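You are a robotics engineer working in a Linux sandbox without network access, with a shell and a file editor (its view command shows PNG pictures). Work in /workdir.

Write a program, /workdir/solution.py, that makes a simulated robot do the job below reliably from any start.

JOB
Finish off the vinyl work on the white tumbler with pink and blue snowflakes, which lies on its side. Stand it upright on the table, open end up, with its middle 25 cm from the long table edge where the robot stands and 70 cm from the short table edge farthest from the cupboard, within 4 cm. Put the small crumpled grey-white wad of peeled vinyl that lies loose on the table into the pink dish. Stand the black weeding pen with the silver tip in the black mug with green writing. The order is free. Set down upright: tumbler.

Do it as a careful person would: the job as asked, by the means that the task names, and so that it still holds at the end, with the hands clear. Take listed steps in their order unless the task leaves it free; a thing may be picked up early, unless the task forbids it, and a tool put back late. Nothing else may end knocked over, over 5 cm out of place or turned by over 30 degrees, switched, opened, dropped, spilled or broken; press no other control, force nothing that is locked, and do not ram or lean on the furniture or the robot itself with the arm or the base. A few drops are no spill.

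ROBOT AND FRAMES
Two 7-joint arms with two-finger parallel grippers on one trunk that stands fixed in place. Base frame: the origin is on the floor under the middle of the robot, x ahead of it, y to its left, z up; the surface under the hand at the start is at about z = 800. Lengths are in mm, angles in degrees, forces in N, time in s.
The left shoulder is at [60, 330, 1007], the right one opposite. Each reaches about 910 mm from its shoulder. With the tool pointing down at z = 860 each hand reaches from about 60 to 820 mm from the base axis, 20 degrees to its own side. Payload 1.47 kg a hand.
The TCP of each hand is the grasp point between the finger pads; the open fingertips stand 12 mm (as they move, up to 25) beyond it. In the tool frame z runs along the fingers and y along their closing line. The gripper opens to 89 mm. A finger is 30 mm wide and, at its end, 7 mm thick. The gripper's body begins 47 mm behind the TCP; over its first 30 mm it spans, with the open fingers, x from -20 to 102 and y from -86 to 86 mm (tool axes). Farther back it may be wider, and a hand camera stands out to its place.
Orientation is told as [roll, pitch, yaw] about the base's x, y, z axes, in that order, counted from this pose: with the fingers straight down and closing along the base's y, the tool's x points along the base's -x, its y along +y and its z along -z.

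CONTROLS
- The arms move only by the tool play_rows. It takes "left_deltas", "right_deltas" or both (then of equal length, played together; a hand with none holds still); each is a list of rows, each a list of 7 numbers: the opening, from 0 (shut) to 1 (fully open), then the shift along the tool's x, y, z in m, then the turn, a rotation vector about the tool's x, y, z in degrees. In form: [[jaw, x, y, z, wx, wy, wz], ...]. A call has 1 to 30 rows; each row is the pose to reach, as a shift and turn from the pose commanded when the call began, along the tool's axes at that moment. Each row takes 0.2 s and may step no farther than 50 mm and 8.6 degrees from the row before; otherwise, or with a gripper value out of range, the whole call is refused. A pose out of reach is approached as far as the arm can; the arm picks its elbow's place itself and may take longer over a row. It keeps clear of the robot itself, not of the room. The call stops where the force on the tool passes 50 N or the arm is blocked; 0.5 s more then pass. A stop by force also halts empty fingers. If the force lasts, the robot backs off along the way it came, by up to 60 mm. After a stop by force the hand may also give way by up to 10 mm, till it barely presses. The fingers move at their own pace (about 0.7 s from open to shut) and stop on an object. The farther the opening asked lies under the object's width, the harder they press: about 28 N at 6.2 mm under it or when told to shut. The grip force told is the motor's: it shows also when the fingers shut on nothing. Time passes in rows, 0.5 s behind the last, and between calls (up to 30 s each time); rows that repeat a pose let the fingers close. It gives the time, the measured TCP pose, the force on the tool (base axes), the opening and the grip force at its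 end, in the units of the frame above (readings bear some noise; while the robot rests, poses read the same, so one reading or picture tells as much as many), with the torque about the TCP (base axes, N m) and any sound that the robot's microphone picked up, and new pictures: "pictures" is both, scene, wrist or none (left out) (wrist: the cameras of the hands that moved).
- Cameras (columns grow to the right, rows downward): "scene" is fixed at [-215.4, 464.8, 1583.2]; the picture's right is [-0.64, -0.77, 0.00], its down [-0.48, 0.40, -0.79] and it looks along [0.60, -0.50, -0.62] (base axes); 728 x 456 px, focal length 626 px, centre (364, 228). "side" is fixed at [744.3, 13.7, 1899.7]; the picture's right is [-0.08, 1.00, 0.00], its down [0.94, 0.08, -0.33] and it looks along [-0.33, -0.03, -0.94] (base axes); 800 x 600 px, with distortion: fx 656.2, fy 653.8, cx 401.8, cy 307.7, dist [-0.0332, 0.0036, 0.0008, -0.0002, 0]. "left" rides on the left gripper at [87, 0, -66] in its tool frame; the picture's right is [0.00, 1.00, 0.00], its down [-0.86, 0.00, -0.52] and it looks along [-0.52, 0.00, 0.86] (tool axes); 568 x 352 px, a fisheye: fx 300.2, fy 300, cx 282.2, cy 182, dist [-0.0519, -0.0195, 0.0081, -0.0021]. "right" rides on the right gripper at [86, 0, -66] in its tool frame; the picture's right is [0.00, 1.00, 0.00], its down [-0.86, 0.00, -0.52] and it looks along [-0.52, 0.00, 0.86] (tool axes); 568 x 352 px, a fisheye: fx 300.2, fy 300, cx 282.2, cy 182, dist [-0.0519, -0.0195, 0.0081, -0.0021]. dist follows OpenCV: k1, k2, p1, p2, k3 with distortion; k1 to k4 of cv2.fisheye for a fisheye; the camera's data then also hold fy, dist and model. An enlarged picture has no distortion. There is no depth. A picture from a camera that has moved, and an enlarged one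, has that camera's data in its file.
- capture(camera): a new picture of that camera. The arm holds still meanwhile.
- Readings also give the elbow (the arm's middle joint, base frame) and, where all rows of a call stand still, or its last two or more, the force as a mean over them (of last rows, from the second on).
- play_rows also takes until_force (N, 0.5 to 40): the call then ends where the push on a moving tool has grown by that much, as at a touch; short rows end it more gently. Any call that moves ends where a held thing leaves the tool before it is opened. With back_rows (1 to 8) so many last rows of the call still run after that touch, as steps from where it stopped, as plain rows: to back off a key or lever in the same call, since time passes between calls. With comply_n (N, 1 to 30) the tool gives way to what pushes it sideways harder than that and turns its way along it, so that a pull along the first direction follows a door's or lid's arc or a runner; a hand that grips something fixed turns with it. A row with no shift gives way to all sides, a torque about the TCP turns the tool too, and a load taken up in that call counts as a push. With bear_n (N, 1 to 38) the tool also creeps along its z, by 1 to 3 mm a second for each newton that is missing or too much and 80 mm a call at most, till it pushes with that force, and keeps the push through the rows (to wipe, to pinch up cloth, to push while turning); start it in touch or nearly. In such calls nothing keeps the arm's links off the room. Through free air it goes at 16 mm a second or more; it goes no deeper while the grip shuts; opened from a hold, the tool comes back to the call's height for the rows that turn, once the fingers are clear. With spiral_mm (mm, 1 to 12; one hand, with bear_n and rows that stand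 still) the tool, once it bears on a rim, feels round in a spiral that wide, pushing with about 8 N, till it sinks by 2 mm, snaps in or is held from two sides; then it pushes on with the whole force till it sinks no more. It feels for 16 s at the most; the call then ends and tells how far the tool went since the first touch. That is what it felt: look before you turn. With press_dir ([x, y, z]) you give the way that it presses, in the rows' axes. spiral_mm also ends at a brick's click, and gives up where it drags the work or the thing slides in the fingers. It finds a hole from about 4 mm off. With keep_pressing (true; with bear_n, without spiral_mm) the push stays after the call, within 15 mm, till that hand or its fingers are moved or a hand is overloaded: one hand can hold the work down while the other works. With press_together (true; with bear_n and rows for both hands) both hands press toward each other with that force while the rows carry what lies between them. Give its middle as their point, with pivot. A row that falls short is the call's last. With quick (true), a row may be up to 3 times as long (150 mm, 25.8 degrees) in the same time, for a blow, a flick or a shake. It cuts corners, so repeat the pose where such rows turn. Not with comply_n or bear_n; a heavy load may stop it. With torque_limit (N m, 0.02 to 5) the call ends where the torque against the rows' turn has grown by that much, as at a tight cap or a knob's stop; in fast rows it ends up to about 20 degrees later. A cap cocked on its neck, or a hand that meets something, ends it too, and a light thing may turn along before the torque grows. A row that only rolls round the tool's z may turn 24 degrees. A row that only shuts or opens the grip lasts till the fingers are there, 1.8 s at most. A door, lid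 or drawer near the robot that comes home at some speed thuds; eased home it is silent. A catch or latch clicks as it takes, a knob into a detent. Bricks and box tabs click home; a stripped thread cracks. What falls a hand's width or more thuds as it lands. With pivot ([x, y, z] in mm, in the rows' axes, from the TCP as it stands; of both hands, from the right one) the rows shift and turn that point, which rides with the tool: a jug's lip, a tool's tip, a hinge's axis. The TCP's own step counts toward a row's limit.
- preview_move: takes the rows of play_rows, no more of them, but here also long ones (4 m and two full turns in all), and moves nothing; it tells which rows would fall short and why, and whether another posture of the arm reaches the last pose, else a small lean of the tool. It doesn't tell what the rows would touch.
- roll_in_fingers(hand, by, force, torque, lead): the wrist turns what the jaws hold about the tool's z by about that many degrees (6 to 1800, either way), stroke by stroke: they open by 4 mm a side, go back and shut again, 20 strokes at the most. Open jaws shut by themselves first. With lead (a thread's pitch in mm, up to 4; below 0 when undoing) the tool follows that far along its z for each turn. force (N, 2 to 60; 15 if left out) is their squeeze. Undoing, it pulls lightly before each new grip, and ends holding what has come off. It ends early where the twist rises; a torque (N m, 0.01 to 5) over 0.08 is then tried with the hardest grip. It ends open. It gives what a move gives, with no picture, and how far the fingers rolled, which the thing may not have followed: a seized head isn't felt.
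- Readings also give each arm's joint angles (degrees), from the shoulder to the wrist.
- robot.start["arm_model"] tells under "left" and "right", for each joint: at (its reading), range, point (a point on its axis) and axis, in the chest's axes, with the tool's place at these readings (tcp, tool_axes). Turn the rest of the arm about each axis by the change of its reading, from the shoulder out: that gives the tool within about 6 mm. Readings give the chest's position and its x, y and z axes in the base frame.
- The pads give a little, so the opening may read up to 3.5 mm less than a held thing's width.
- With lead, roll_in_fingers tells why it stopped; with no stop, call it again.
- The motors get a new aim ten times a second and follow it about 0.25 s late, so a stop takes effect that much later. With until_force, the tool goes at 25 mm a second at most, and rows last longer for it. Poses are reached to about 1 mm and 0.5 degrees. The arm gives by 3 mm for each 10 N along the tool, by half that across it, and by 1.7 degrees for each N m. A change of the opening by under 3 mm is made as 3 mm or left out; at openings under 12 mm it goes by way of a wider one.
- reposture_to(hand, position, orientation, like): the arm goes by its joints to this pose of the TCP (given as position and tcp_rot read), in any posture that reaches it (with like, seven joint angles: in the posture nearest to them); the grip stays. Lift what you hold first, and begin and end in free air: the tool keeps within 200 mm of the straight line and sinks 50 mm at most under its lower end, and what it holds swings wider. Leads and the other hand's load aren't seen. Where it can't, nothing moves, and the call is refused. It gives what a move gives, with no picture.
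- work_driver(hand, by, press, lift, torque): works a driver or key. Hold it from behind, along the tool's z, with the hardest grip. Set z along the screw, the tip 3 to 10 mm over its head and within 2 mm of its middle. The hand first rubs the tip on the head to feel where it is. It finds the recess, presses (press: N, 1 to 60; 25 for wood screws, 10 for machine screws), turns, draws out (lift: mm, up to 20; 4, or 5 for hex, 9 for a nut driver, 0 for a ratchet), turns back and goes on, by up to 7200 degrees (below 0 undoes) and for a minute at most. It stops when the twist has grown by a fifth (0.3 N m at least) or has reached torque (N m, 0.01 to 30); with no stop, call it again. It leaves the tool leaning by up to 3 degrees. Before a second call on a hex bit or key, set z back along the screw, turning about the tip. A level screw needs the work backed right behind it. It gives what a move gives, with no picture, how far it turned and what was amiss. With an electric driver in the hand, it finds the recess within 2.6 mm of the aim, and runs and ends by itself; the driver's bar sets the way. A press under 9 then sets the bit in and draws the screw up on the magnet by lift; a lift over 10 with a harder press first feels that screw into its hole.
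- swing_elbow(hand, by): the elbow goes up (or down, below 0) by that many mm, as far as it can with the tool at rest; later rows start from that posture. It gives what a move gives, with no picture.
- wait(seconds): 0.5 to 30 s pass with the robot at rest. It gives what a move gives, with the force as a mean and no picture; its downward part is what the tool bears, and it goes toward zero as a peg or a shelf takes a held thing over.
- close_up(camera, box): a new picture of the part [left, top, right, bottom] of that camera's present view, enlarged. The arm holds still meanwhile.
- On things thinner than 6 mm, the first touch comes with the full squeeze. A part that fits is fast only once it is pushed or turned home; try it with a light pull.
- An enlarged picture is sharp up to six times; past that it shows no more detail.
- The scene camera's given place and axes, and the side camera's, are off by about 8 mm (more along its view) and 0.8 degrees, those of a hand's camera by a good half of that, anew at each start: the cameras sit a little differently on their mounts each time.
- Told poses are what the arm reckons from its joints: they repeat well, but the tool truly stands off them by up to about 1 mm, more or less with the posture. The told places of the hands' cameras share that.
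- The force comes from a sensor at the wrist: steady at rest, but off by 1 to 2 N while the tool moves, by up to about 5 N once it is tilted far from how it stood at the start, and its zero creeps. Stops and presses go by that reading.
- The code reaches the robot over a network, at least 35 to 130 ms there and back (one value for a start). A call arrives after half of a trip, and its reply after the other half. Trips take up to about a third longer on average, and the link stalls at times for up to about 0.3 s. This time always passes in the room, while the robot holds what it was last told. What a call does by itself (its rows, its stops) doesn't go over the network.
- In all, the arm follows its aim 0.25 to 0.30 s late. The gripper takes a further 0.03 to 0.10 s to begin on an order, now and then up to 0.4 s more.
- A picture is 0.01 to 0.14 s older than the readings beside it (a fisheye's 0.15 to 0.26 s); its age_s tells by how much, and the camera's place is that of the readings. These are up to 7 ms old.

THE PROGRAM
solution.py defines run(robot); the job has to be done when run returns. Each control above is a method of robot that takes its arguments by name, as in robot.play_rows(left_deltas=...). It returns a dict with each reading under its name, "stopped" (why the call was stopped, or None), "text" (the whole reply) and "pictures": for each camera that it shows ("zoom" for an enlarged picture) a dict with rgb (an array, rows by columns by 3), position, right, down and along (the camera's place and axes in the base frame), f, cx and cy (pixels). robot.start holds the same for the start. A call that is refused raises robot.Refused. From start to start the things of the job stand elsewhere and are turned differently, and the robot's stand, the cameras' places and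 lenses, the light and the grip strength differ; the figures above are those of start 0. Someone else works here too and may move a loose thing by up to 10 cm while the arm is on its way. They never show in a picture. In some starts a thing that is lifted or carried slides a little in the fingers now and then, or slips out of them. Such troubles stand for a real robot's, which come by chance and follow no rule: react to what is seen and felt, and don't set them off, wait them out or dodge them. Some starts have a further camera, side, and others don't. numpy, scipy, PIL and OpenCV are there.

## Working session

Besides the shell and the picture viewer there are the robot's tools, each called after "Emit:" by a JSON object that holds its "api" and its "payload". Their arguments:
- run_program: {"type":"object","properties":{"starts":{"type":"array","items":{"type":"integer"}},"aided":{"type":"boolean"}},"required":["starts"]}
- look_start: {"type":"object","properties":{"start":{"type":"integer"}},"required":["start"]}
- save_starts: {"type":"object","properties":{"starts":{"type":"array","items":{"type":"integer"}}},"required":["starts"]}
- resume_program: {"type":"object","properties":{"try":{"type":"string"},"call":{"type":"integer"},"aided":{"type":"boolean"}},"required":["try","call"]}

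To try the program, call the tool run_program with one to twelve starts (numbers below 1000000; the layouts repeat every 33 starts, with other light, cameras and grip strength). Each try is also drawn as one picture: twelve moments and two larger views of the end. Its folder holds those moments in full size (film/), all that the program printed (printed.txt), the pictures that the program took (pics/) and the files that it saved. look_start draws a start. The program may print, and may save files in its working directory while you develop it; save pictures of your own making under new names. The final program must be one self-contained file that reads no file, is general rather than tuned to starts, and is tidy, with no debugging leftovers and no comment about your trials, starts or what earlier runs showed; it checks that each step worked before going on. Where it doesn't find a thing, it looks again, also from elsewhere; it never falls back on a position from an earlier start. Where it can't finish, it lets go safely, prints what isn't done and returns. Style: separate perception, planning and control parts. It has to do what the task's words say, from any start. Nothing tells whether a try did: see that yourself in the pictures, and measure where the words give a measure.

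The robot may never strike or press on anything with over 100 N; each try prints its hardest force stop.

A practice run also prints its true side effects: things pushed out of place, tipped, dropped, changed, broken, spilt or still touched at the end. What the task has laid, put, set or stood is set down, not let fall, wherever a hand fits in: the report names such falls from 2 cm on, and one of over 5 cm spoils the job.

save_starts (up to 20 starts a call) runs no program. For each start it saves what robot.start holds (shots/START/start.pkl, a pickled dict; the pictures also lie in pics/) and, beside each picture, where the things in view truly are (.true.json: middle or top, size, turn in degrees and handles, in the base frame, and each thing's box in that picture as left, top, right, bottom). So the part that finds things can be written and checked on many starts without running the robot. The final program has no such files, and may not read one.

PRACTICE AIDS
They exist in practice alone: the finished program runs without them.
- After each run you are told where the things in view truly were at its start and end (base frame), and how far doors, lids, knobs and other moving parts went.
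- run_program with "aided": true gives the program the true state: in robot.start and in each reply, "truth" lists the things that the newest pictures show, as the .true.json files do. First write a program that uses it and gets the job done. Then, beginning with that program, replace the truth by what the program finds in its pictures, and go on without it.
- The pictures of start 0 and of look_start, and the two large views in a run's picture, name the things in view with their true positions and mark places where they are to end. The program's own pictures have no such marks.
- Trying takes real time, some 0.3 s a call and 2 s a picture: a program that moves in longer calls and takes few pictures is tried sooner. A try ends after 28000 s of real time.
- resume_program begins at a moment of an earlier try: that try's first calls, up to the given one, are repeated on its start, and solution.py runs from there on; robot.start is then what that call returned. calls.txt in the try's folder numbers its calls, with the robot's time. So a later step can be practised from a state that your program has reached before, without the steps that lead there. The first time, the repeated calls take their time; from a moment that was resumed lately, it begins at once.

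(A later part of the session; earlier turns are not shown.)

Emit:
{"api": "run_program", "payload": {"starts": [200,201,202,204,205,206,207,208,209,212,213,214], "aided": true}}

```text
start 200: the program ran to its end; ended at 375 s after 276 calls; force stops 0; side effects: none; picture: runs/048_start200/film.png
truly, at the start (base frame, mm): snowflake tumbler middle [688.0, 163.0, 837.0], turned -112.0 degrees; craft table top [680.0, 150.0, 800.0], turned -90.0 degrees; vinyl wad middle [580.0, 58.0, 806.0], turned -123.0 degrees; scrap dish middle [529.0, -63.0, 815.0], turned 117.0 degrees; weeding pen middle [298.0, 9.0, 807.0], turned -90.0 degrees; steel mug middle [310.0, -161.0, 844.0], turned 38.0 degrees; weeding pen button middle [365.0, 10.0, 806.0], slid to -0.0 (shut 0.0, open 5.0); vinyl wad middle [522.0, -50.0, 811.0], turned 117.0 degrees; tumbler cradle middle [595.0, -270.0, 821.0], turned -90.0 degrees; vinyl overhang middle [592.0, 201.0, 836.0], its own corners [[588.0, 202.0, 800.0], [588.0, 202.0, 800.0], [596.0, 199.0, 800.0], [596.0, 199.0, 800.0]], 39% lying open; vinyl squeegee middle [540.0, -401.0, 805.0], turned -82.0 degrees
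truly, at the end (base frame, mm): snowflake tumbler middle [479.0, 299.0, 903.0], turned 5.0 degrees; craft table top [680.0, 150.0, 800.0], turned -90.0 degrees; vinyl wad middle [531.0, -68.0, 810.0], turned 170.0 degrees; scrap dish middle [529.0, -63.0, 815.0], turned 117.0 degrees; weeding pen middle [321.0, -165.0, 870.0], turned 100.0 degrees; steel mug middle [313.0, -162.0, 844.0], turned 36.0 degrees; epoxy cup middle [535.0, 650.0, 831.0], turned -90.0 degrees; resin ball middle [552.0, 479.0, 823.0], turned -90.0 degrees; microfibre cloth middle [593.0, -608.0, 803.0], its own corners [[516.0, -533.0, 803.0], [520.0, -680.0, 805.0], [667.0, -680.0, 804.0], [663.0, -533.0, 803.0]], 100% lying open; eye bolt middle [600.0, 484.0, 808.0], turned 100.0 degrees; paint brush middle [595.0, -480.0, 804.0], turned -2.0 degrees; vinyl squeegee middle [540.0, -401.0, 805.0], turned -82.0 degrees; epoxy brush middle [515.0, 840.0, 804.0], turned -87.0 degrees
truly, parts that move: weeding pen button slides from 0 (shut) to 5 (open) mm: -0 at the start, -0 to -0 on the way, -0 at the end; UV lamp key slides from 0 (shut) to 2 (open) mm: -0 at the start, -0 to -0 on the way, -0 at the end; heat gun switch turns from -12 (shut) to 12 (open) degrees: -12 at the start, -12 to -12 on the way, -12 at the end; kitchen scale tare button slides from 0 (shut) to 2 (open) mm: -0 at the start, -0 to -0 on the way, -0 at the end
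Setback: the pen slipped out of the fingers
Setback: the pen slipped out of the fingers
Done: put the wad of vinyl into the pink dish
Done: stand the weeding pen in the black mug
Done: stand the tumbler upright at its place

start 201: the program ran to its end; ended at 344 s after 247 calls; force stops 0; side effects: none; picture: runs/048_start201/film.png
truly, at the start (base frame, mm): snowflake tumbler middle [638.0, 163.0, 837.0], turned -112.0 degrees; craft table top [630.0, 150.0, 800.0], turned -90.0 degrees; vinyl wad middle [302.0, -59.0, 806.0], turned -76.0 degrees; scrap dish middle [402.0, 85.0, 815.0], turned 40.0 degrees; weeding pen middle [248.0, 9.0, 807.0], turned -90.0 degrees; steel mug middle [370.0, -220.0, 844.0], turned -149.0 degrees; vinyl wad middle [413.0, 95.0, 811.0], turned 40.0 degrees; vinyl overhang middle [542.0, 201.0, 836.0], its own corners [[538.0, 202.0, 800.0], [538.0, 202.0, 800.0], [546.0, 199.0, 800.0], [546.0, 199.0, 800.0]], 39% lying open; weeding pen button middle [315.0, 10.0, 806.0], slid to -0.0 (shut 0.0, open 5.0); resin ball middle [502.0, 479.0, 823.0], turned -90.0 degrees
truly, at the end (base frame, mm): snowflake tumbler middle [432.0, 300.0, 903.0], turned 1.0 degrees; craft table top [630.0, 150.0, 800.0], turned -90.0 degrees; vinyl wad middle [393.0, 77.0, 810.0], turned -97.0 degrees; scrap dish middle [402.0, 85.0, 815.0], turned 40.0 degrees; weeding pen middle [394.0, -262.0, 876.0], turned -119.0 degrees; steel mug middle [371.0, -222.0, 844.0], turned -149.0 degrees; epoxy cup middle [485.0, 650.0, 831.0], turned -90.0 degrees; resin ball middle [502.0, 479.0, 823.0], turned -90.0 degrees; weeding pen button middle [401.0, -272.0, 942.0], slid to -0.0 (shut 0.0, open 5.0); microfibre cloth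 middle [543.0, -608.0, 803.0], its own corners [[466.0, -533.0, 803.0], [470.0, -680.0, 805.0], [617.0, -680.0, 804.0], [613.0, -533.0, 803.0]], 100% lying open; eye bolt middle [550.0, 484.0, 808.0], turned 100.0 degrees; paint brush middle [545.0, -480.0, 804.0], turned -2.0 degrees; vinyl squeegee middle [490.0, -401.0, 805.0], turned -82.0 degrees; epoxy brush middle [465.0, 840.0, 804.0], turned -87.0 degrees; heat gun switch middle [639.0, 735.0, 857.0], turned to -12.0 degrees (shut -12.0, open 12.0); resin ball middle [620.0, 473.0, 826.0], turned -90.0 degrees
truly, parts that move: weeding pen button slides from 0 (shut) to 5 (open) mm: -0 at the start, -0 to -0 on the way, -0 at the end; UV lamp key slides from 0 (shut) to 2 (open) mm: -0 at the start, -0 to -0 on the way, -0 at the end; heat gun switch turns from -12 (shut) to 12 (open) degrees: -12 at the start, -12 to -12 on the way, -12 at the end; kitchen scale tare button slides from 0 (shut) to 2 (open) mm: -0 at the start, -0 to -0 on the way, -0 at the end
Setback: the fingers did not close on the wad
Done: put the wad of vinyl into the pink dish
Done: stand the weeding pen in the black mug
Done: stand the tumbler upright at its place

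start 202: the program ran to its end; ended at 336 s after 228 calls; force stops 0; side effects: none; picture: runs/048_start202/film.png
truly, at the start (base frame, mm): snowflake tumbler middle [638.0, 113.0, 837.0], turned -112.0 degrees; craft table top [630.0, 100.0, 800.0], turned -90.0 degrees; vinyl wad middle [402.0, 117.0, 806.0], turned 156.0 degrees; scrap dish middle [379.0, -131.0, 815.0], turned -94.0 degrees; weeding pen middle [248.0, -41.0, 807.0], turned -90.0 degrees; steel mug middle [355.0, -337.0, 844.0], turned -135.0 degrees; vinyl wad middle [378.0, -146.0, 811.0], turned -94.0 degrees; vinyl overhang middle [542.0, 151.0, 836.0], its own corners [[537.0, 152.0, 800.0], [538.0, 152.0, 800.0], [546.0, 149.0, 800.0], [546.0, 149.0, 800.0]], 39% lying open; weeding pen button middle [315.0, -40.0, 806.0], slid to -0.0 (shut 0.0, open 5.0)
truly, at the end (base frame, mm): snowflake tumbler middle [429.0, 247.0, 903.0], turned 4.0 degrees; craft table top [630.0, 100.0, 800.0], turned -90.0 degrees; vinyl wad middle [379.0, -119.0, 810.0], turned 145.0 degrees; scrap dish middle [379.0, -131.0, 815.0], turned -94.0 degrees; weeding pen middle [384.0, -372.0, 876.0], turned -104.0 degrees; steel mug middle [356.0, -337.0, 844.0], turned -135.0 degrees; weeding pen button middle [394.0, -381.0, 941.0], slid to -0.0 (shut 0.0, open 5.0); epoxy cup middle [485.0, 600.0, 831.0], turned -90.0 degrees; resin ball middle [502.0, 429.0, 823.0], turned -90.0 degrees; paint brush middle [545.0, -530.0, 804.0], turned -2.0 degrees; microfibre cloth middle [543.0, -658.0, 803.0], its own corners [[466.0, -583.0, 803.0], [470.0, -730.0, 805.0], [617.0, -730.0, 804.0], [613.0, -583.0, 803.0]], 100% lying open; vinyl squeegee middle [490.0, -451.0, 805.0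], turned -82.0 degrees; epoxy brush middle [465.0, 790.0, 804.0], turned -87.0 degrees; heat gun switch middle [639.0, 685.0, 857.0], turned to -12.0 degrees (shut -12.0, open 12.0); eye bolt middle [550.0, 434.0, 808.0], turned 100.0 degrees; heat gun middle [613.0, 685.0, 827.0], turned -90.0 degrees
truly, parts that move: weeding pen button slides from 0 (shut) to 5 (open) mm: -0 at the start, -0 to -0 on the way, -0 at the end; UV lamp key slides from 0 (shut) to 2 (open) mm: -0 at the start, -0 to -0 on the way, -0 at the end; heat gun switch turns from -12 (shut) to 12 (open) degrees: -12 at the start, -12 to -12 on the way, -12 at the end; kitchen scale tare button slides from 0 (shut) to 2 (open) mm: -0 at the start, -0 to -0 on the way, -0 at the end; UV lamp tray slides from 0 (shut) to 85 (open) mm: 0 at the start, 0 to 0 on the way, 0 at the end
Done: put the wad of vinyl into the pink dish
Done: stand the weeding pen in the black mug
Done: stand the tumbler upright at its place

start 204: the program ran to its end; ended at 334 s after 233 calls; force stops 0; side effects: none; picture: runs/048_start204/film.png
truly, at the start (base frame, mm): snowflake tumbler middle [638.0, 113.0, 837.0], turned -112.0 degrees; craft table top [630.0, 100.0, 800.0], turned -90.0 degrees; vinyl wad middle [287.0, 208.0, 806.0], turned 67.0 degrees; scrap dish middle [446.0, 4.0, 815.0], turned -14.0 degrees; weeding pen middle [248.0, -41.0, 807.0], turned -90.0 degrees; steel mug middle [242.0, -362.0, 844.0], turned -164.0 degrees; weeding pen button middle [315.0, -40.0, 806.0], slid to -0.0 (shut 0.0, open 5.0); vinyl wad middle [460.0, 1.0, 811.0], turned -14.0 degrees; vinyl overhang middle [542.0, 151.0, 836.0], its own corners [[537.0, 152.0, 800.0], [538.0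, 152.0, 800.0], [546.0, 149.0, 800.0], [546.0, 149.0, 800.0]], 39% lying open; tumbler cradle middle [545.0, -320.0, 821.0], turned -90.0 degrees; resin ball middle [502.0, 429.0, 823.0], turned -90.0 degrees
truly, at the end (base frame, mm): snowflake tumbler middle [429.0, 246.0, 903.0], turned 2.0 degrees; craft table top [630.0, 100.0, 800.0], turned -90.0 degrees; vinyl wad middle [428.0, 9.0, 810.0], turned 54.0 degrees; scrap dish middle [445.0, 6.0, 815.0], turned -16.0 degrees; weeding pen middle [230.0, -405.0, 876.0], turned 165.0 degrees; steel mug middle [241.0, -365.0, 844.0], turned -164.0 degrees; weeding pen button middle [225.0, -417.0, 942.0], slid to -0.0 (shut 0.0, open 5.0); epoxy cup middle [485.0, 600.0, 831.0], turned -90.0 degrees; resin ball middle [502.0, 429.0, 823.0], turned -90.0 degrees; paint brush middle [545.0, -530.0, 804.0], turned -2.0 degrees; microfibre cloth middle [543.0, -658.0, 803.0], its own corners [[466.0, -583.0, 803.0], [470.0, -730.0, 805.0], [617.0, -730.0, 804.0], [613.0, -583.0, 803.0]], 100% lying open; vinyl squeegee middle [490.0, -451.0, 805.0], turned -82.0 degrees; epoxy brush middle [465.0, 790.0, 804.0], turned -87.0 degrees; heat gun switch middle [639.0, 685.0, 857.0], turned to -12.0 degrees (shut -12.0, open 12.0); eye bolt middle [550.0, 434.0, 808.0], turned 100.0 degrees; heat gun middle [613.0, 685.0, 827.0], turned -90.0 degrees
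truly, parts that move: weeding pen button slides from 0 (shut) to 5 (open) mm: -0 at the start, -0 to -0 on the way, -0 at the end; UV lamp key slides from 0 (shut) to 2 (open) mm: -0 at the start, -0 to -0 on the way, -0 at the end; heat gun switch turns from -12 (shut) to 12 (open) degrees: -12 at the start, -12 to -12 on the way, -12 at the end; kitchen scale tare button slides from 0 (shut) to 2 (open) mm: -0 at the start, -0 to -0 on the way, -0 at the end
Done: put the wad of vinyl into the pink dish
Done: stand the weeding pen in the black mug
Done: stand the tumbler upright at its place

start 205: the program ran to its end; ended at 319 s after 209 calls; force stops 0; side effects: none; picture: runs/048_start205/film.png
truly, at the start (base frame, mm): snowflake tumbler middle [688.0, 63.0, 837.0], turned -112.0 degrees; craft table top [680.0, 50.0, 800.0], turned -90.0 degrees; vinyl wad middle [457.0, -63.0, 806.0], turned 64.0 degrees; scrap dish middle [605.0, -184.0, 815.0], turned -6.0 degrees; weeding pen middle [298.0, -91.0, 807.0], turned -90.0 degrees; steel mug middle [287.0, -402.0, 844.0], turned -134.0 degrees; epoxy cup middle [535.0, 550.0, 831.0], turned -90.0 degrees; weeding pen button middle [365.0, -90.0, 806.0], slid to -0.0 (shut 0.0, open 5.0); resin ball middle [552.0, 379.0, 823.0], turned -90.0 degrees; epoxy brush middle [515.0, 740.0, 804.0], turned -87.0 degrees; tumbler cradle middle [595.0, -370.0, 821.0], turned -90.0 degrees; vinyl wad middle [620.0, -185.0, 811.0], turned -6.0 degrees; eye bolt middle [600.0, 384.0, 808.0], turned 100.0 degrees; heat gun switch middle [689.0, 635.0, 857.0], turned to -12.0 degrees (shut -12.0, open 12.0); heat gun middle [663.0, 635.0, 827.0], turned -90.0 degrees; vinyl squeegee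 middle [540.0, -501.0, 805.0], turned -82.0 degrees
truly, at the end (base frame, mm): snowflake tumbler middle [480.0, 201.0, 903.0], turned -29.0 degrees; craft table top [680.0, 50.0, 800.0], turned -90.0 degrees; vinyl wad middle [599.0, -185.0, 810.0], turned 84.0 degrees; scrap dish middle [605.0, -184.0, 815.0], turned -6.0 degrees; weeding pen middle [291.0, -444.0, 876.0], turned -165.0 degrees; steel mug middle [287.0, -405.0, 844.0], turned -134.0 degrees; weeding pen button middle [288.0, -456.0, 942.0], slid to -0.0 (shut 0.0, open 5.0); epoxy cup middle [535.0, 550.0, 831.0], turned -90.0 degrees; epoxy brush middle [515.0, 740.0, 804.0], turned -87.0 degrees; vinyl squeegee middle [540.0, -501.0, 805.0], turned -82.0 degrees; paint brush middle [595.0, -580.0, 804.0], turned -2.0 degrees; microfibre cloth middle [593.0, -708.0, 803.0], its own corners [[516.0, -633.0, 803.0], [520.0, -780.0, 805.0], [667.0, -780.0, 804.0], [663.0, -633.0, 803.0]], 100% lying open; resin ball middle [552.0, 379.0, 823.0], turned -90.0 degrees; heat gun switch middle [689.0, 635.0, 857.0], turned to -12.0 degrees (shut -12.0, open 12.0)
truly, parts that move: weeding pen button slides from 0 (shut) to 5 (open) mm: -0 at the start, -0 to -0 on the way, -0 at the end; heat gun switch turns from -12 (shut) to 12 (open) degrees: -12 at the start, -12 to -12 on the way, -12 at the end; kitchen scale tare button slides from 0 (shut) to 2 (open) mm: -0 at the start, -0 to -0 on the way, -0 at the end; UV lamp key slides from 0 (shut) to 2 (open) mm: -0 at the start, -0 to -0 on the way, -0 at the end
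Done: put the wad of vinyl into the pink dish
Done: stand the weeding pen in the black mug
Done: stand the tumbler upright at its place

start 206: the program ran to its end; ended at 381 s after 283 calls; force stops 0; side effects: none; picture: runs/048_start206/film.png
truly, at the start (base frame, mm): snowflake tumbler middle [688.0, 113.0, 837.0], turned -111.0 degrees; craft table top [680.0, 100.0, 800.0], turned -90.0 degrees; vinyl wad middle [246.0, 270.0, 806.0], turned 12.0 degrees; scrap dish middle [454.0, 28.0, 815.0], turned 69.0 degrees; weeding pen middle [298.0, -41.0, 807.0], turned -90.0 degrees; steel mug middle [368.0, -222.0, 844.0], turned 132.0 degrees; vinyl overhang middle [592.0, 151.0, 836.0], its own corners [[587.0, 152.0, 800.0], [587.0, 152.0, 800.0], [596.0, 149.0, 800.0], [596.0, 149.0, 800.0]], 39% lying open; vinyl wad middle [459.0, 42.0, 811.0], turned 69.0 degrees; resin ball middle [552.0, 429.0, 823.0], turned -90.0 degrees; eye bolt middle [600.0, 434.0, 808.0], turned 100.0 degrees; short vinyl strip middle [669.0, 148.0, 814.0], its own corners [[622.0, 179.0, 834.0], [716.0, 114.0, 802.0], [713.0, 110.0, 800.0], [619.0, 179.0, 829.0]], 100% lying open; resin ball middle [670.0, 423.0, 826.0], turned -90.0 degrees
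truly, at the end (base frame, mm): snowflake tumbler middle [482.0, 248.0, 903.0], turned -29.0 degrees; craft table top [680.0, 100.0, 800.0], turned -90.0 degrees; vinyl wad middle [446.0, 13.0, 810.0], turned 115.0 degrees; scrap dish middle [454.0, 28.0, 815.0], turned 69.0 degrees; weeding pen middle [371.0, -264.0, 876.0], turned -121.0 degrees; steel mug middle [368.0, -227.0, 844.0], turned 135.0 degrees; epoxy cup middle [535.0, 600.0, 831.0], turned -90.0 degrees; weeding pen button middle [378.0, -274.0, 942.0], slid to -0.0 (shut 0.0, open 5.0); resin ball middle [552.0, 429.0, 823.0], turned -90.0 degrees; epoxy brush middle [515.0, 790.0, 804.0], turned -87.0 degrees; vinyl squeegee middle [540.0, -451.0, 805.0], turned -82.0 degrees; paint brush middle [595.0, -530.0, 804.0], turned -2.0 degrees; microfibre cloth middle [593.0, -657.0, 803.0], its own corners [[516.0, -583.0, 803.0], [520.0, -730.0, 805.0], [667.0, -730.0, 804.0], [663.0, -583.0, 803.0]], 100% lying open; short vinyl strip middle [470.0, 281.0, 872.0], its own corners [[450.0, 268.0, 817.0], [488.0, 285.0, 929.0], [494.0, 284.0, 927.0], [453.0, 272.0, 815.0]], 26% lying open; eye bolt middle [600.0, 434.0, 808.0], turned 100.0 degrees
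truly, parts that move: heat gun switch turns from -12 (shut) to 12 (open) degrees: -12 at the start, -12 to -12 on the way, -12 at the end; weeding pen button slides from 0 (shut) to 5 (open) mm: -0 at the start, -0 to -0 on the way, -0 at the end; kitchen scale tare button slides from 0 (shut) to 2 (open) mm: -0 at the start, -0 to -0 on the way, -0 at the end; UV lamp key slides from 0 (shut) to 2 (open) mm: -0 at the start, -0 to -0 on the way, -0 at the end
Done: put the wad of vinyl into the pink dish
Done: stand the weeding pen in the black mug
Done: stand the tumbler upright at its place

start 207: the program ran to its end; ended at 371 s after 250 calls; force stops 0; side effects: none; picture: runs/048_start207/film.png
truly, at the start (base frame, mm): snowflake tumbler middle [688.0, 113.0, 837.0], turned -112.0 degrees; craft table top [680.0, 100.0, 800.0], turned -90.0 degrees; vinyl wad middle [485.0, 121.0, 806.0], turned -121.0 degrees; scrap dish middle [591.0, -178.0, 815.0], turned -168.0 degrees; weeding pen middle [298.0, -41.0, 807.0], turned -90.0 degrees; steel mug middle [420.0, -358.0, 844.0], turned -70.0 degrees; vinyl overhang middle [592.0, 151.0, 836.0], its own corners [[587.0, 152.0, 800.0], [588.0, 152.0, 800.0], [596.0, 149.0, 800.0], [596.0, 149.0, 800.0]], 39% lying open; weeding pen button middle [365.0, -40.0, 806.0], slid to -0.0 (shut 0.0, open 5.0); long vinyl strip middle [653.0, 99.0, 812.0], its own corners [[694.0, 70.0, 826.0], [600.0, 135.0, 802.0], [604.0, 139.0, 801.0], [695.0, 71.0, 821.0]], 100% lying open; vinyl wad middle [577.0, -181.0, 811.0], turned -168.0 degrees; resin ball middle [552.0, 429.0, 823.0], turned -90.0 degrees
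truly, at the end (base frame, mm): snowflake tumbler middle [479.0, 250.0, 903.0], turned -13.0 degrees; craft table top [680.0, 100.0, 800.0], turned -90.0 degrees; vinyl wad middle [616.0, -182.0, 810.0], turned -131.0 degrees; scrap dish middle [592.0, -179.0, 815.0], turned -170.0 degrees; weeding pen middle [463.0, -368.0, 876.0], turned -82.0 degrees; steel mug middle [422.0, -358.0, 844.0], turned -71.0 degrees; weeding pen button middle [475.0, -374.0, 941.0], slid to -0.0 (shut 0.0, open 5.0); epoxy cup middle [535.0, 600.0, 831.0], turned -90.0 degrees; resin ball middle [552.0, 429.0, 823.0], turned -90.0 degrees; vinyl squeegee middle [540.0, -451.0, 805.0], turned -82.0 degrees; epoxy brush middle [515.0, 790.0, 804.0], turned -87.0 degrees; paint brush middle [595.0, -530.0, 804.0], turned -2.0 degrees; microfibre cloth middle [593.0, -658.0, 803.0], its own corners [[516.0, -583.0, 803.0], [520.0, -730.0, 805.0], [667.0, -730.0, 804.0], [663.0, -583.0, 803.0]], 100% lying open; eye bolt middle [600.0, 434.0, 808.0], turned 100.0 degrees
truly, parts that move: weeding pen button slides from 0 (shut) to 5 (open) mm: -0 at the start, -0 to -0 on the way, -0 at the end; heat gun switch turns from -12 (shut) to 12 (open) degrees: -12 at the start, -12 to -12 on the way, -12 at the end; kitchen scale tare button slides from 0 (shut) to 2 (open) mm: -0 at the start, -0 to -0 on the way, -0 at the end; UV lamp key slides from 0 (shut) to 2 (open) mm: -0 at the start, -0 to -0 on the way, -0 at the end
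Setback: the fingers did not close on the wad
Done: put the wad of vinyl into the pink dish
Done: stand the weeding pen in the black mug
Done: stand the tumbler upright at its place

start 208: the program ran to its end; ended at 390 s after 261 calls; force stops 0; side effects: none; picture: runs/048_start208/film.png
truly, at the start (base frame, mm): snowflake tumbler middle [638.0, 113.0, 837.0], turned -112.0 degrees; craft table top [630.0, 100.0, 800.0], turned -90.0 degrees; vinyl wad middle [456.0, 78.0, 806.0], turned -153.0 degrees; scrap dish middle [552.0, -139.0, 815.0], turned -48.0 degrees; weeding pen middle [248.0, -41.0, 807.0], turned -90.0 degrees; steel mug middle [253.0, -229.0, 844.0], turned 63.0 degrees; weeding pen button middle [315.0, -40.0, 806.0], slid to -0.0 (shut 0.0, open 5.0); vinyl wad middle [562.0, -150.0, 811.0], turned -48.0 degrees; vinyl overhang middle [542.0, 151.0, 836.0], its own corners [[537.0, 152.0, 800.0], [538.0, 152.0, 800.0], [546.0, 149.0, 800.0], [546.0, 149.0, 800.0]], 39% lying open; tumbler cradle middle [545.0, -320.0, 821.0], turned -90.0 degrees
truly, at the end (base frame, mm): snowflake tumbler middle [430.0, 251.0, 904.0], turned 2.0 degrees; craft table top [630.0, 100.0, 800.0], turned -90.0 degrees; vinyl wad middle [545.0, -129.0, 810.0], turned 176.0 degrees; scrap dish middle [552.0, -139.0, 815.0], turned -48.0 degrees; weeding pen middle [247.0, -254.0, 875.0], turned -45.0 degrees; steel mug middle [253.0, -231.0, 844.0], turned 64.0 degrees; epoxy cup middle [485.0, 600.0, 831.0], turned -90.0 degrees; resin ball middle [502.0, 429.0, 823.0], turned -90.0 degrees; paint brush middle [545.0, -530.0, 804.0], turned -2.0 degrees; microfibre cloth middle [543.0, -658.0, 803.0], its own corners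 [[466.0, -583.0, 803.0], [470.0, -730.0, 805.0], [617.0, -730.0, 804.0], [613.0, -583.0, 803.0]], 100% lying open; vinyl squeegee middle [490.0, -451.0, 805.0], turned -82.0 degrees; weeding pen button middle [253.0, -265.0, 941.0], slid to -0.0 (shut 0.0, open 5.0); epoxy brush middle [465.0, 790.0, 804.0], turned -87.0 degrees; heat gun switch middle [639.0, 685.0, 857.0], turned to -12.0 degrees (shut -12.0, open 12.0); eye bolt middle [550.0, 434.0, 808.0], turned 100.0 degrees; heat gun middle [613.0, 685.0, 827.0], turned -90.0 degrees
truly, parts that move: weeding pen button slides from 0 (shut) to 5 (open) mm: -0 at the start, -0 to -0 on the way, -0 at the end; UV lamp key slides from 0 (shut) to 2 (open) mm: -0 at the start, -0 to -0 on the way, -0 at the end; heat gun switch turns from -12 (shut) to 12 (open) degrees: -12 at the start, -12 to -12 on the way, -12 at the end; kitchen scale tare button slides from 0 (shut) to 2 (open) mm: -0 at the start, -0 to -0 on the way, -0 at the end
Setback: the pen did not come down at its place
Done: put the wad of vinyl into the pink dish
Done: stand the weeding pen in the black mug
Done: stand the tumbler upright at its place

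start 209: the program ran to its end; ended at 318 s after 215 calls; force stops 0; side effects: none; picture: runs/048_start209/film.png
truly, at the start (base frame, mm): snowflake tumbler middle [638.0, 113.0, 837.0], turned -112.0 degrees; craft table top [630.0, 100.0, 800.0], turned -90.0 degrees; vinyl wad middle [383.0, 28.0, 806.0], turned -162.0 degrees; scrap dish middle [429.0, -95.0, 815.0], turned -84.0 degrees; weeding pen middle [248.0, -41.0, 807.0], turned -90.0 degrees; steel mug middle [253.0, -225.0, 844.0], turned -127.0 degrees; vinyl wad middle [431.0, -110.0, 811.0], turned -84.0 degrees; vinyl overhang middle [542.0, 151.0, 836.0], its own corners [[537.0, 152.0, 800.0], [538.0, 152.0, 800.0], [546.0, 149.0, 800.0], [546.0, 149.0, 800.0]], 39% lying open; tumbler cradle middle [545.0, -320.0, 821.0], turned -90.0 degrees
truly, at the end (base frame, mm): snowflake tumbler middle [429.0, 252.0, 902.0], turned 0.0 degrees; craft table top [630.0, 100.0, 800.0], turned -90.0 degrees; vinyl wad middle [428.0, -83.0, 810.0], turned 161.0 degrees; scrap dish middle [429.0, -95.0, 815.0], turned -84.0 degrees; weeding pen middle [274.0, -264.0, 875.0], turned -134.0 degrees; steel mug middle [253.0, -226.0, 844.0], turned -127.0 degrees; epoxy cup middle [485.0, 600.0, 831.0], turned -90.0 degrees; weeding pen button middle [277.0, -278.0, 941.0], slid to -0.0 (shut 0.0, open 5.0); resin ball middle [502.0, 429.0, 823.0], turned -90.0 degrees; paint brush middle [545.0, -530.0, 804.0], turned -2.0 degrees; microfibre cloth middle [543.0, -658.0, 803.0], its own corners [[466.0, -583.0, 803.0], [470.0, -730.0, 805.0], [617.0, -730.0, 804.0], [613.0, -583.0, 803.0]], 100% lying open; vinyl squeegee middle [490.0, -451.0, 805.0], turned -82.0 degrees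; epoxy brush middle [465.0, 790.0, 804.0], turned -87.0 degrees; heat gun switch middle [639.0, 685.0, 857.0], turned to -12.0 degrees (shut -12.0, open 12.0); eye bolt middle [550.0, 434.0, 808.0], turned 100.0 degrees; heat gun middle [613.0, 685.0, 827.0], turned -90.0 degrees
truly, parts that move: UV lamp key slides from 0 (shut) to 2 (open) mm: -0 at the start, -0 to -0 on the way, -0 at the end; heat gun switch turns from -12 (shut) to 12 (open) degrees: -12 at the start, -12 to -12 on the way, -12 at the end; weeding pen button slides from 0 (shut) to 5 (open) mm: -0 at the start, -0 to -0 on the way, -0 at the end; kitchen scale tare button slides from 0 (shut) to 2 (open) mm: -0 at the start, -0 to -0 on the way, -0 at the end
Done: put the wad of vinyl into the pink dish
Done: stand the weeding pen in the black mug
Done: stand the tumbler upright at its place

start 212: the program ran to its end; ended at 342 s after 252 calls; force stops 0; side effects: none; picture: runs/048_start212/film.png
truly, at the start (base frame, mm): snowflake tumbler middle [638.0, 113.0, 837.0], turned -111.0 degrees; craft table top [630.0, 100.0, 800.0], turned -90.0 degrees; vinyl wad middle [319.0, 120.0, 806.0], turned -16.0 degrees; scrap dish middle [467.0, -94.0, 815.0], turned -1.0 degrees; weeding pen middle [248.0, -41.0, 807.0], turned -90.0 degrees; steel mug middle [232.0, -199.0, 844.0], turned -56.0 degrees; vinyl wad middle [482.0, -94.0, 811.0], turned -1.0 degrees; vinyl overhang middle [542.0, 151.0, 836.0], its own corners [[537.0, 152.0, 800.0], [537.0, 152.0, 800.0], [546.0, 149.0, 800.0], [546.0, 149.0, 800.0]], 39% lying open; tumbler cradle middle [545.0, -320.0, 821.0], turned -90.0 degrees
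truly, at the end (base frame, mm): snowflake tumbler middle [431.0, 252.0, 903.0], turned -3.0 degrees; craft table top [630.0, 100.0, 800.0], turned -90.0 degrees; vinyl wad middle [452.0, -95.0, 810.0], turned -99.0 degrees; scrap dish middle [467.0, -94.0, 815.0], turned -1.0 degrees; weeding pen middle [216.0, -200.0, 875.0], turned -27.0 degrees; steel mug middle [232.0, -199.0, 844.0], turned -56.0 degrees; epoxy cup middle [485.0, 600.0, 831.0], turned -90.0 degrees; resin ball middle [502.0, 429.0, 823.0], turned -90.0 degrees; paint brush middle [545.0, -530.0, 804.0], turned -2.0 degrees; microfibre cloth middle [543.0, -657.0, 803.0], its own corners [[466.0, -583.0, 803.0], [470.0, -730.0, 805.0], [617.0, -730.0, 804.0], [613.0, -583.0, 803.0]], 100% lying open; vinyl squeegee middle [490.0, -451.0, 805.0], turned -82.0 degrees; epoxy brush middle [465.0, 790.0, 804.0], turned -87.0 degrees; heat gun switch middle [639.0, 685.0, 857.0], turned to -12.0 degrees (shut -12.0, open 12.0); eye bolt middle [550.0, 434.0, 808.0], turned 100.0 degrees; heat gun middle [613.0, 685.0, 827.0], turned -90.0 degrees
truly, parts that move: UV lamp key slides from 0 (shut) to 2 (open) mm: -0 at the start, -0 to -0 on the way, -0 at the end; heat gun switch turns from -12 (shut) to 12 (open) degrees: -12 at the start, -12 to -12 on the way, -12 at the end; weeding pen button slides from 0 (shut) to 5 (open) mm: -0 at the start, -0 to -0 on the way, -0 at the end; kitchen scale tare button slides from 0 (shut) to 2 (open) mm: -0 at the start, -0 to -0 on the way, -0 at the end
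Setback: the pen slipped out of the fingers
Done: put the wad of vinyl into the pink dish
Done: stand the weeding pen in the black mug
Done: stand the tumbler upright at its place

start 213: the program ran to its end; ended at 436 s after 304 calls; force stops 2, the hardest at 50 N; side effects: none; picture: runs/048_start213/film.png
truly, at the start (base frame, mm): snowflake tumbler middle [688.0, 63.0, 837.0], turned -112.0 degrees; craft table top [680.0, 50.0, 800.0], turned -90.0 degrees; vinyl wad middle [534.0, 43.0, 806.0], turned -169.0 degrees; scrap dish middle [488.0, -134.0, 815.0], turned -85.0 degrees; weeding pen middle [298.0, -91.0, 807.0], turned -90.0 degrees; steel mug middle [332.0, -220.0, 844.0], turned 31.0 degrees; vinyl overhang middle [592.0, 101.0, 836.0], its own corners [[587.0, 102.0, 800.0], [588.0, 102.0, 800.0], [596.0, 99.0, 800.0], [596.0, 99.0, 800.0]], 39% lying open; weeding pen button middle [365.0, -90.0, 806.0], slid to -0.0 (shut 0.0, open 5.0); vinyl wad middle [490.0, -149.0, 811.0], turned -85.0 degrees
truly, at the end (base frame, mm): snowflake tumbler middle [481.0, 199.0, 906.0], turned -49.0 degrees; craft table top [680.0, 50.0, 800.0], turned -90.0 degrees; vinyl wad middle [488.0, -120.0, 810.0], turned 111.0 degrees; scrap dish middle [488.0, -134.0, 815.0], turned -85.0 degrees; weeding pen middle [310.0, -180.0, 876.0], turned 61.0 degrees; steel mug middle [332.0, -220.0, 844.0], turned 31.0 degrees; epoxy cup middle [535.0, 550.0, 831.0], turned -90.0 degrees; epoxy brush middle [515.0, 740.0, 804.0], turned -87.0 degrees; vinyl squeegee middle [540.0, -501.0, 805.0], turned -82.0 degrees; paint brush middle [595.0, -580.0, 804.0], turned -2.0 degrees; microfibre cloth middle [593.0, -708.0, 803.0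], its own corners [[516.0, -633.0, 803.0], [520.0, -780.0, 805.0], [667.0, -780.0, 804.0], [663.0, -633.0, 803.0]], 100% lying open; resin ball middle [552.0, 379.0, 823.0], turned -90.0 degrees
truly, parts that move: weeding pen button slides from 0 (shut) to 5 (open) mm: -0 at the start, -0 to -0 on the way, -0 at the end; heat gun switch turns from -12 (shut) to 12 (open) degrees: -12 at the start, -12 to -12 on the way, -12 at the end; kitchen scale tare button slides from 0 (shut) to 2 (open) mm: -0 at the start, -0 to -0 on the way, -0 at the end
Setback: the wad began to roll between the fingers
Setback: the fingers did not close on the wad
Setback: the wad began to roll between the fingers
Done: put the wad of vinyl into the pink dish
Done: stand the weeding pen in the black mug
Done: stand the tumbler upright at its place

start 214: the program ran to its end; ended at 343 s after 242 calls; force stops 0; side effects: none; picture: runs/048_start214/film.png
truly, at the start (base frame, mm): snowflake tumbler middle [688.0, 113.0, 837.0], turned -112.0 degrees; craft table top [680.0, 100.0, 800.0], turned -90.0 degrees; vinyl wad middle [416.0, -9.0, 806.0], turned -23.0 degrees; scrap dish middle [581.0, -162.0, 815.0], turned -151.0 degrees; weeding pen middle [298.0, -41.0, 807.0], turned -90.0 degrees; steel mug middle [393.0, -186.0, 844.0], turned -36.0 degrees; weeding pen button middle [365.0, -40.0, 806.0], slid to -0.0 (shut 0.0, open 5.0); vinyl overhang middle [592.0, 151.0, 836.0], its own corners [[587.0, 152.0, 800.0], [588.0, 152.0, 800.0], [596.0, 149.0, 800.0], [596.0, 149.0, 800.0]], 39% lying open; vinyl wad middle [568.0, -170.0, 811.0], turned -151.0 degrees
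truly, at the end (base frame, mm): snowflake tumbler middle [478.0, 249.0, 903.0], turned -31.0 degrees; craft table top [680.0, 100.0, 800.0], turned -90.0 degrees; vinyl wad middle [589.0, -157.0, 810.0], turned -79.0 degrees; scrap dish middle [581.0, -162.0, 815.0], turned -151.0 degrees; weeding pen middle [394.0, -178.0, 861.0], turned 147.0 degrees; steel mug middle [388.0, -189.0, 844.0], turned -38.0 degrees; epoxy cup middle [535.0, 600.0, 831.0], turned -90.0 degrees; resin ball middle [552.0, 429.0, 823.0], turned -90.0 degrees; vinyl squeegee middle [540.0, -451.0, 805.0], turned -82.0 degrees; epoxy brush middle [515.0, 790.0, 804.0], turned -87.0 degrees; paint brush middle [595.0, -530.0, 804.0], turned -2.0 degrees; microfibre cloth middle [593.0, -658.0, 803.0], its own corners [[516.0, -583.0, 803.0], [520.0, -730.0, 805.0], [667.0, -730.0, 804.0], [663.0, -583.0, 803.0]], 100% lying open; eye bolt middle [600.0, 434.0, 808.0], turned 100.0 degrees
truly, parts that move: weeding pen button slides from 0 (shut) to 5 (open) mm: -0 at the start, -0 to -0 on the way, -0 at the end; heat gun switch turns from -12 (shut) to 12 (open) degrees: -12 at the start, -12 to -12 on the way, -12 at the end; kitchen scale tare button slides from 0 (shut) to 2 (open) mm: -0 at the start, -0 to -0 on the way, -0 at the end
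Setback: the fingers did not close on the wad
Done: put the wad of vinyl into the pink dish
Done: stand the weeding pen in the black mug
Done: stand the tumbler upright at its place
```

```bash
cd /workdir; for s in 213 208; do echo == $s; awk '/===== tumbler/{n=NR} {a[NR]=$0} END{for(i=n;i<=NR;i++)print a[i]}' runs/048_start$s/trace.txt | grep -v sweep | sed -E 's/ pen\[[^]]*\][-0-9\/]*//; s/ mug\[[^]]*\][-0-9\/]*//; s/stopped in row ([0-9]+).*/STOP \1/' | cut -c1-110 | awk '/carry_to_place/{p=1} p' | head -22 | grep -v 'repo\|tumbler_in'; grep 'is_in_place bler' runs/048_start$s/trace.txt | tail -1 | cut -c1-80; done; for s in 200 201 202 204 205 206 207 209 212 214; do grep 'is_in_place bler' runs/048_start$s/trace.txt | tail -1 | cut -d' ' -f5; done | xargs
```

```text
== 213
carry_to_place -> Put P[476.9 195.1 909.5] x0 z45 t90 o88.8  21.9s
VIEW 60 left put_tumbler bler[480,199,930]-46/0 wad[488,-120,810]111/0 dish[488,-134,815]-85/0 wad[490,-149,81
slide_by_print -> P[-1.   0.  -1.2] x0 z-101 t180  
  # 285 409.2 play l 3 [476.9, 194.6, 923.4] F [-0.5, 0.0, -2.3] w 73.6 27.8 
     IN tumbler [-10.4   0.5   5.3] tilt 0 z 810.0
  # 286 411.1 play l 27 [476.8, 194.9, 920.1] F [-0.5, 0.0, -2.4] w 73.6 27.4 STOP 6
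     IN tumbler [-13.1   0.1   4.5] tilt 0 z 804.0
lower_to_touch left P[476.9 195.1 909.5] x0 z45 t90 -> 10.6  8.2s
  # 287 414.3 play l 13 [477.5, 195.6, 921.1] F [-0.8, 0.0, -2.4] w 73.6 27.7 
     IN tumbler [-13.1   0.1   4.9] tilt 0 z 805.0
  # 288 415.1 play l 1 [477.2, 195.6, 919.2] F [-0.5, -0.1, -2.4] w 73.6 27.8 
     IN tumbler [-13.2   0.3   5.1] tilt 0 z 803.0
  # 289 416.6 play l 3 [477.2, 195.6, 919.2] F [-0.5, -0.1, 0.2] w 77.2 0.0 
  # 290 417.8 play l 3 [477.2, 195.6, 919.2] F [-0.6, -0.1, 0.2] w 81.2 0.0 
  # 291 419.2 play l 3 [477.2, 195.6, 919.2] F [-0.6, -0.2, 0.2] w 88.8 0.1 
  # 292 422.7 play l 14 [417.1, 134.9, 1029.3] F [-0.6, -0.1, 0.3] w 88.8 0.1 
  # 294 424.4 play l 4 [417.6, 135.2, 1161.7] F [-0.5, -0.3, 0.3] w 88.8 0.0 
  # 297 429.7 play l 7 [441.7, 210.3, 1154.2] F [-0.7, -0.2, 0.2] w 88.8 0.0 
VIEW 61 left check/tumbler/is_in_place bler[481,199,906]-49/0 wad[488,-120,810]111/0 dish[488,-134,815]-85/0
VIEW 62 left check/tumbler/is_in_place/zoom
VIEW 61 left check/tumbler/is_in_place bler[481,199,906]-49/0 wad[488,-120,810]1
== 208
carry_to_place -> Put P[430.  245.8 911.1] x90 z90 t85 o88.8  26.0s
VIEW 49 left put_tumbler bler[431,252,936]1/0 wad[545,-129,810]176/0 dish[552,-139,815]-48/0
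slide_by_print -> P[-1.5  0.  -1.3] x-0 z-69 t179  
  # 238 355.4 play l 3 [430.1, 245.7, 925.2] F [-1.0, -0.6, -2.2] w 73.7 23.5 
     IN tumbler [-4.7 -0.1  5.7] tilt 0 z 818.0
  # 239 360.1 play l 28 [430.3, 245.8, 907.6] F [-0.9, -0.8, 0.3] w 73.7 24.0 STOP 21
     IN tumbler [-4.1 -0.3  6.6] tilt 0 z 800.0
lower_to_touch left P[430.  245.8 911.1] x90 z90 t85 -> -3.47  7.2s
  # 240 363.3 play l 13 [429.8, 245.5, 907.9] F [-0.9, -1.0, -2.2] w 73.7 23.9 
     IN tumbler [-2.4  0.2  5.7] tilt 0 z 802.0
  # 241 364.1 play l 1 [429.9, 245.6, 906.8] F [-1.1, -0.8, -1.5] w 73.7 23.2 
     IN tumbler [-2.3  0.1  5.6] tilt 0 z 801.0
  # 242 365.3 play l 3 [430.0, 245.6, 906.8] F [-1.1, -0.8, 0.3] w 77.2 0.0 
  # 243 366.5 play l 3 [430.0, 245.6, 906.8] F [-1.1, -0.6, 0.3] w 81.1 0.0 
  # 244 367.9 play l 3 [430.0, 245.6, 906.8] F [-1.1, -0.7, 0.2] w 88.9 0.0 
  # 245 371.3 play l 14 [429.7, 161.9, 1024.2] F [-1.2, -0.6, 0.2] w 88.9 0.3 
  # 247 373.5 play l 7 [347.0, 253.5, 1152.9] F [-1.3, -0.8, 0.5] w 88.9 0.1 
  # 250 378.9 play l 7 [391.1, 258.5, 1153.8] F [-0.1, 0.1, 0.1] w 88.9 0.1 
VIEW 50 left check/tumbler/is_in_place bler[430,251,904]2/0 wad[545,-129,810]176/0 dish[552,-139,815]-48/0
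VIEW 51 left check/tumbler/is_in_place/zoom
VIEW 50 left check/tumbler/is_in_place bler[430,251,904]2/0 wad[545,-129,810]176
bler[479,299,903]5/0 bler[432,300,903]1/0 bler[429,247,903]4/0 bler[429,246,903]2/0 bler[480,201,903]-29/0 bler[482,248,903]-29/0 bler[479,250,903]-13/0 bler[429,252,902]0/0 bler[431,252,903]-3/0 bler[478,249,903]-31/0
```

```bash
cd /workdir; for s in 214 200 208; do echo == $s; awk '/===== pen/{p=1} /===== tumbler/{p=0} p' runs/048_start$s/trace.txt | grep -E -A9 '^carry_to_place' | sed -E 's/ bler\[[^]]*\][-0-9\/]*//; s/stopped in row ([0-9]+).*/STOP \1/' | cut -c1-110 ; grep 'pen_end_error' runs/048_start$s/trace.txt; grep 'check/pen/is_in_place ' runs/048_start$s/trace.txt | tail -1 | grep -o 'pen\[.*'; done; grep -E 'passed 50|over 50|50 N' runs/048_start213/trace.txt | cut -c1-200
```

```text
== 214
carry_to_place -> Put P[ 391.  -180.6  908.3] x-150 z-150 t74 o32.0  13.2s
  # 181 252.7 play l 13 [390.6, -180.8, 922.0] F [-0.1, -0.1, -0.1] w 12.1 22.7 
     IN pen [-25.3   1.1  24.2] tilt 170 z 826.0
  # 182 256.8 play l 21 [392.0, -180.5, 906.6] F [-0.1, -0.1, 0.9] w 12.1 22.1 STOP 18
     IN pen [-24.8   1.2  24.6] tilt 170 z 811.0
lower_to_touch left P[ 391.  -180.6  908.3] x-150 z-150 t74 -> -1.67  11.2s
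  # 183 258.1 play l 3 [388.1, -182.4, 907.7] F [0.3, 0.3, 0.3] w 12.1 22.6 
     IN pen [-25.    0.6  23.9] tilt 170 z 812.0
  # 184 259.5 play l 3 [388.1, -182.4, 907.7] F [-0.1, -0.1, 0.2] w 15.7 0.0 
  # 185 260.8 play l 3 [388.0, -182.4, 907.7] F [0.0, -0.1, 0.2] w 18.7 0.1 
pen_end_error -> 1  
pen[394,-178,861]147/138 mug[388,-189,844]-38/0 wad[568,-170,811]-151/0
== 200
carry_to_place -> Put P[ 311.  -159.   925.4] x-45 z-45 t74 o32.0  7.3s
  # 201 270.5 play r 13 [310.8, -158.9, 938.5] F [0.0, -0.4, -0.1] w 11.5 27.6 
     IN pen [-39.6  -2.2  27. ] tilt 170 z 828.0
  # 202 275.3 play r 21 [310.8, -158.8, 920.8] F [0.2, -0.3, -0.1] w 11.5 28.1 STOP 21
     IN pen [-39.7  -1.4  27.8] tilt 170 z 810.0
lower_to_touch right P[ 311.  -159.   925.4] x-45 z-45 t74 -> -4.61  11.7s
  # 203 276.6 play r 3 [313.7, -162.4, 921.0] F [-0.7, -0.1, -0.1] w 11.5 27.6 
     IN pen [-39.   -1.9  27.3] tilt 170 z 811.0
  # 204 278.0 play r 3 [313.6, -162.4, 921.0] F [-0.2, -0.2, -0.1] w 14.8 0.2 
  # 205 279.2 play r 3 [313.6, -162.4, 921.0] F [-0.3, 0.0, -0.2] w 18.8 0.0 
pen_end_error -> -3  
pen[321,-165,870]100/154 mug[313,-162,844]36/0 wad[522,-50,811]117/0
== 208
carry_to_place -> Put P[ 242.4 -236.9  924.5] x-75 z-75 t74 o32.0  8.3s
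  # 148 209.0 play r 13 [242.8, -236.6, 938.8] F [0.0, 0.1, -0.4] w 12.1 23.7 
     IN pen [11.6  1.9 21.3] tilt 170 z 879.0
  # 149 214.0 play r 22 [242.5, -236.9, 917.3] F [-0.3, 0.8, -0.2] w 12.1 23.9 
     IN pen [11.   1.6 21.3] tilt 170 z 858.0
lower_to_touch right P[ 242.4 -236.9  924.5] x-75 z-75 t74 -> None  11.2s
  # 150 230.6 play r 23 [290.3, -42.8, 885.5] F [0.1, 0.5, -0.1] w 12.1 23.8 
     IN pen [11.   1.1 20.4] tilt 90 z 854.0
  # 151 232.9 play r 6 [292.0, -40.7, 841.3] F [0.2, 0.3, -0.5] w 12.1 23.7 
     IN pen [11.3  1.1 21.3] tilt 90 z 810.0
--
carry_to_place -> Put P[ 242.9 -236.4  924.5] x-75 z-75 t74 o32.0  7.4s
  # 192 286.7 play r 13 [242.9, -236.7, 938.4] F [-0.1, 0.3, -0.4] w 14.0 23.5 
     IN pen [-41.8   1.4  26. ] tilt 169 z 826.0
  # 193 290.8 play r 21 [243.6, -236.4, 922.6] F [0.1, 0.4, 0.1] w 14.0 24.3 STOP 18
     IN pen [-42.    1.3  26.3] tilt 169 z 811.0
lower_to_touch right P[ 242.9 -236.4  924.5] x-75 z-75 t74 -> -1.89  9.3s
  # 194 292.0 play r 3 [244.4, -240.6, 923.3] F [-0.4, 1.2, -0.3] w 14.0 24.0 
     IN pen [-41.7   1.   26.1] tilt 169 z 811.0
  # 195 293.4 play r 3 [244.4, -240.8, 923.1] F [0.0, 0.5, -0.4] w 17.6 0.1 
  # 196 294.6 play r 3 [244.4, -240.7, 923.1] F [0.0, 0.5, -0.4] w 21.4 0.0 
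pen_end_error -> -9.5  
pen_end_error -> 1.5  
pen[247,-254,875]-45/169 mug[253,-231,844]64/0 wad[562,-150,811]-48/0
  # 126 181.9 play l 1 [536.1, 39.6, 828.2] F [-1.1, 1.0, 2.6] w 13.5 27.6 stopped in row 1 (left hand): the force on the tool passed its limit at 50 N (the readings
  # 158 226.8 play l 1 [535.7, 37.1, 828.3] F [-0.6, -0.4, -0.1] w 18.8 0.0 stopped in row 1 (left hand): the force on the tool passed its limit at 50 N (the readings
```

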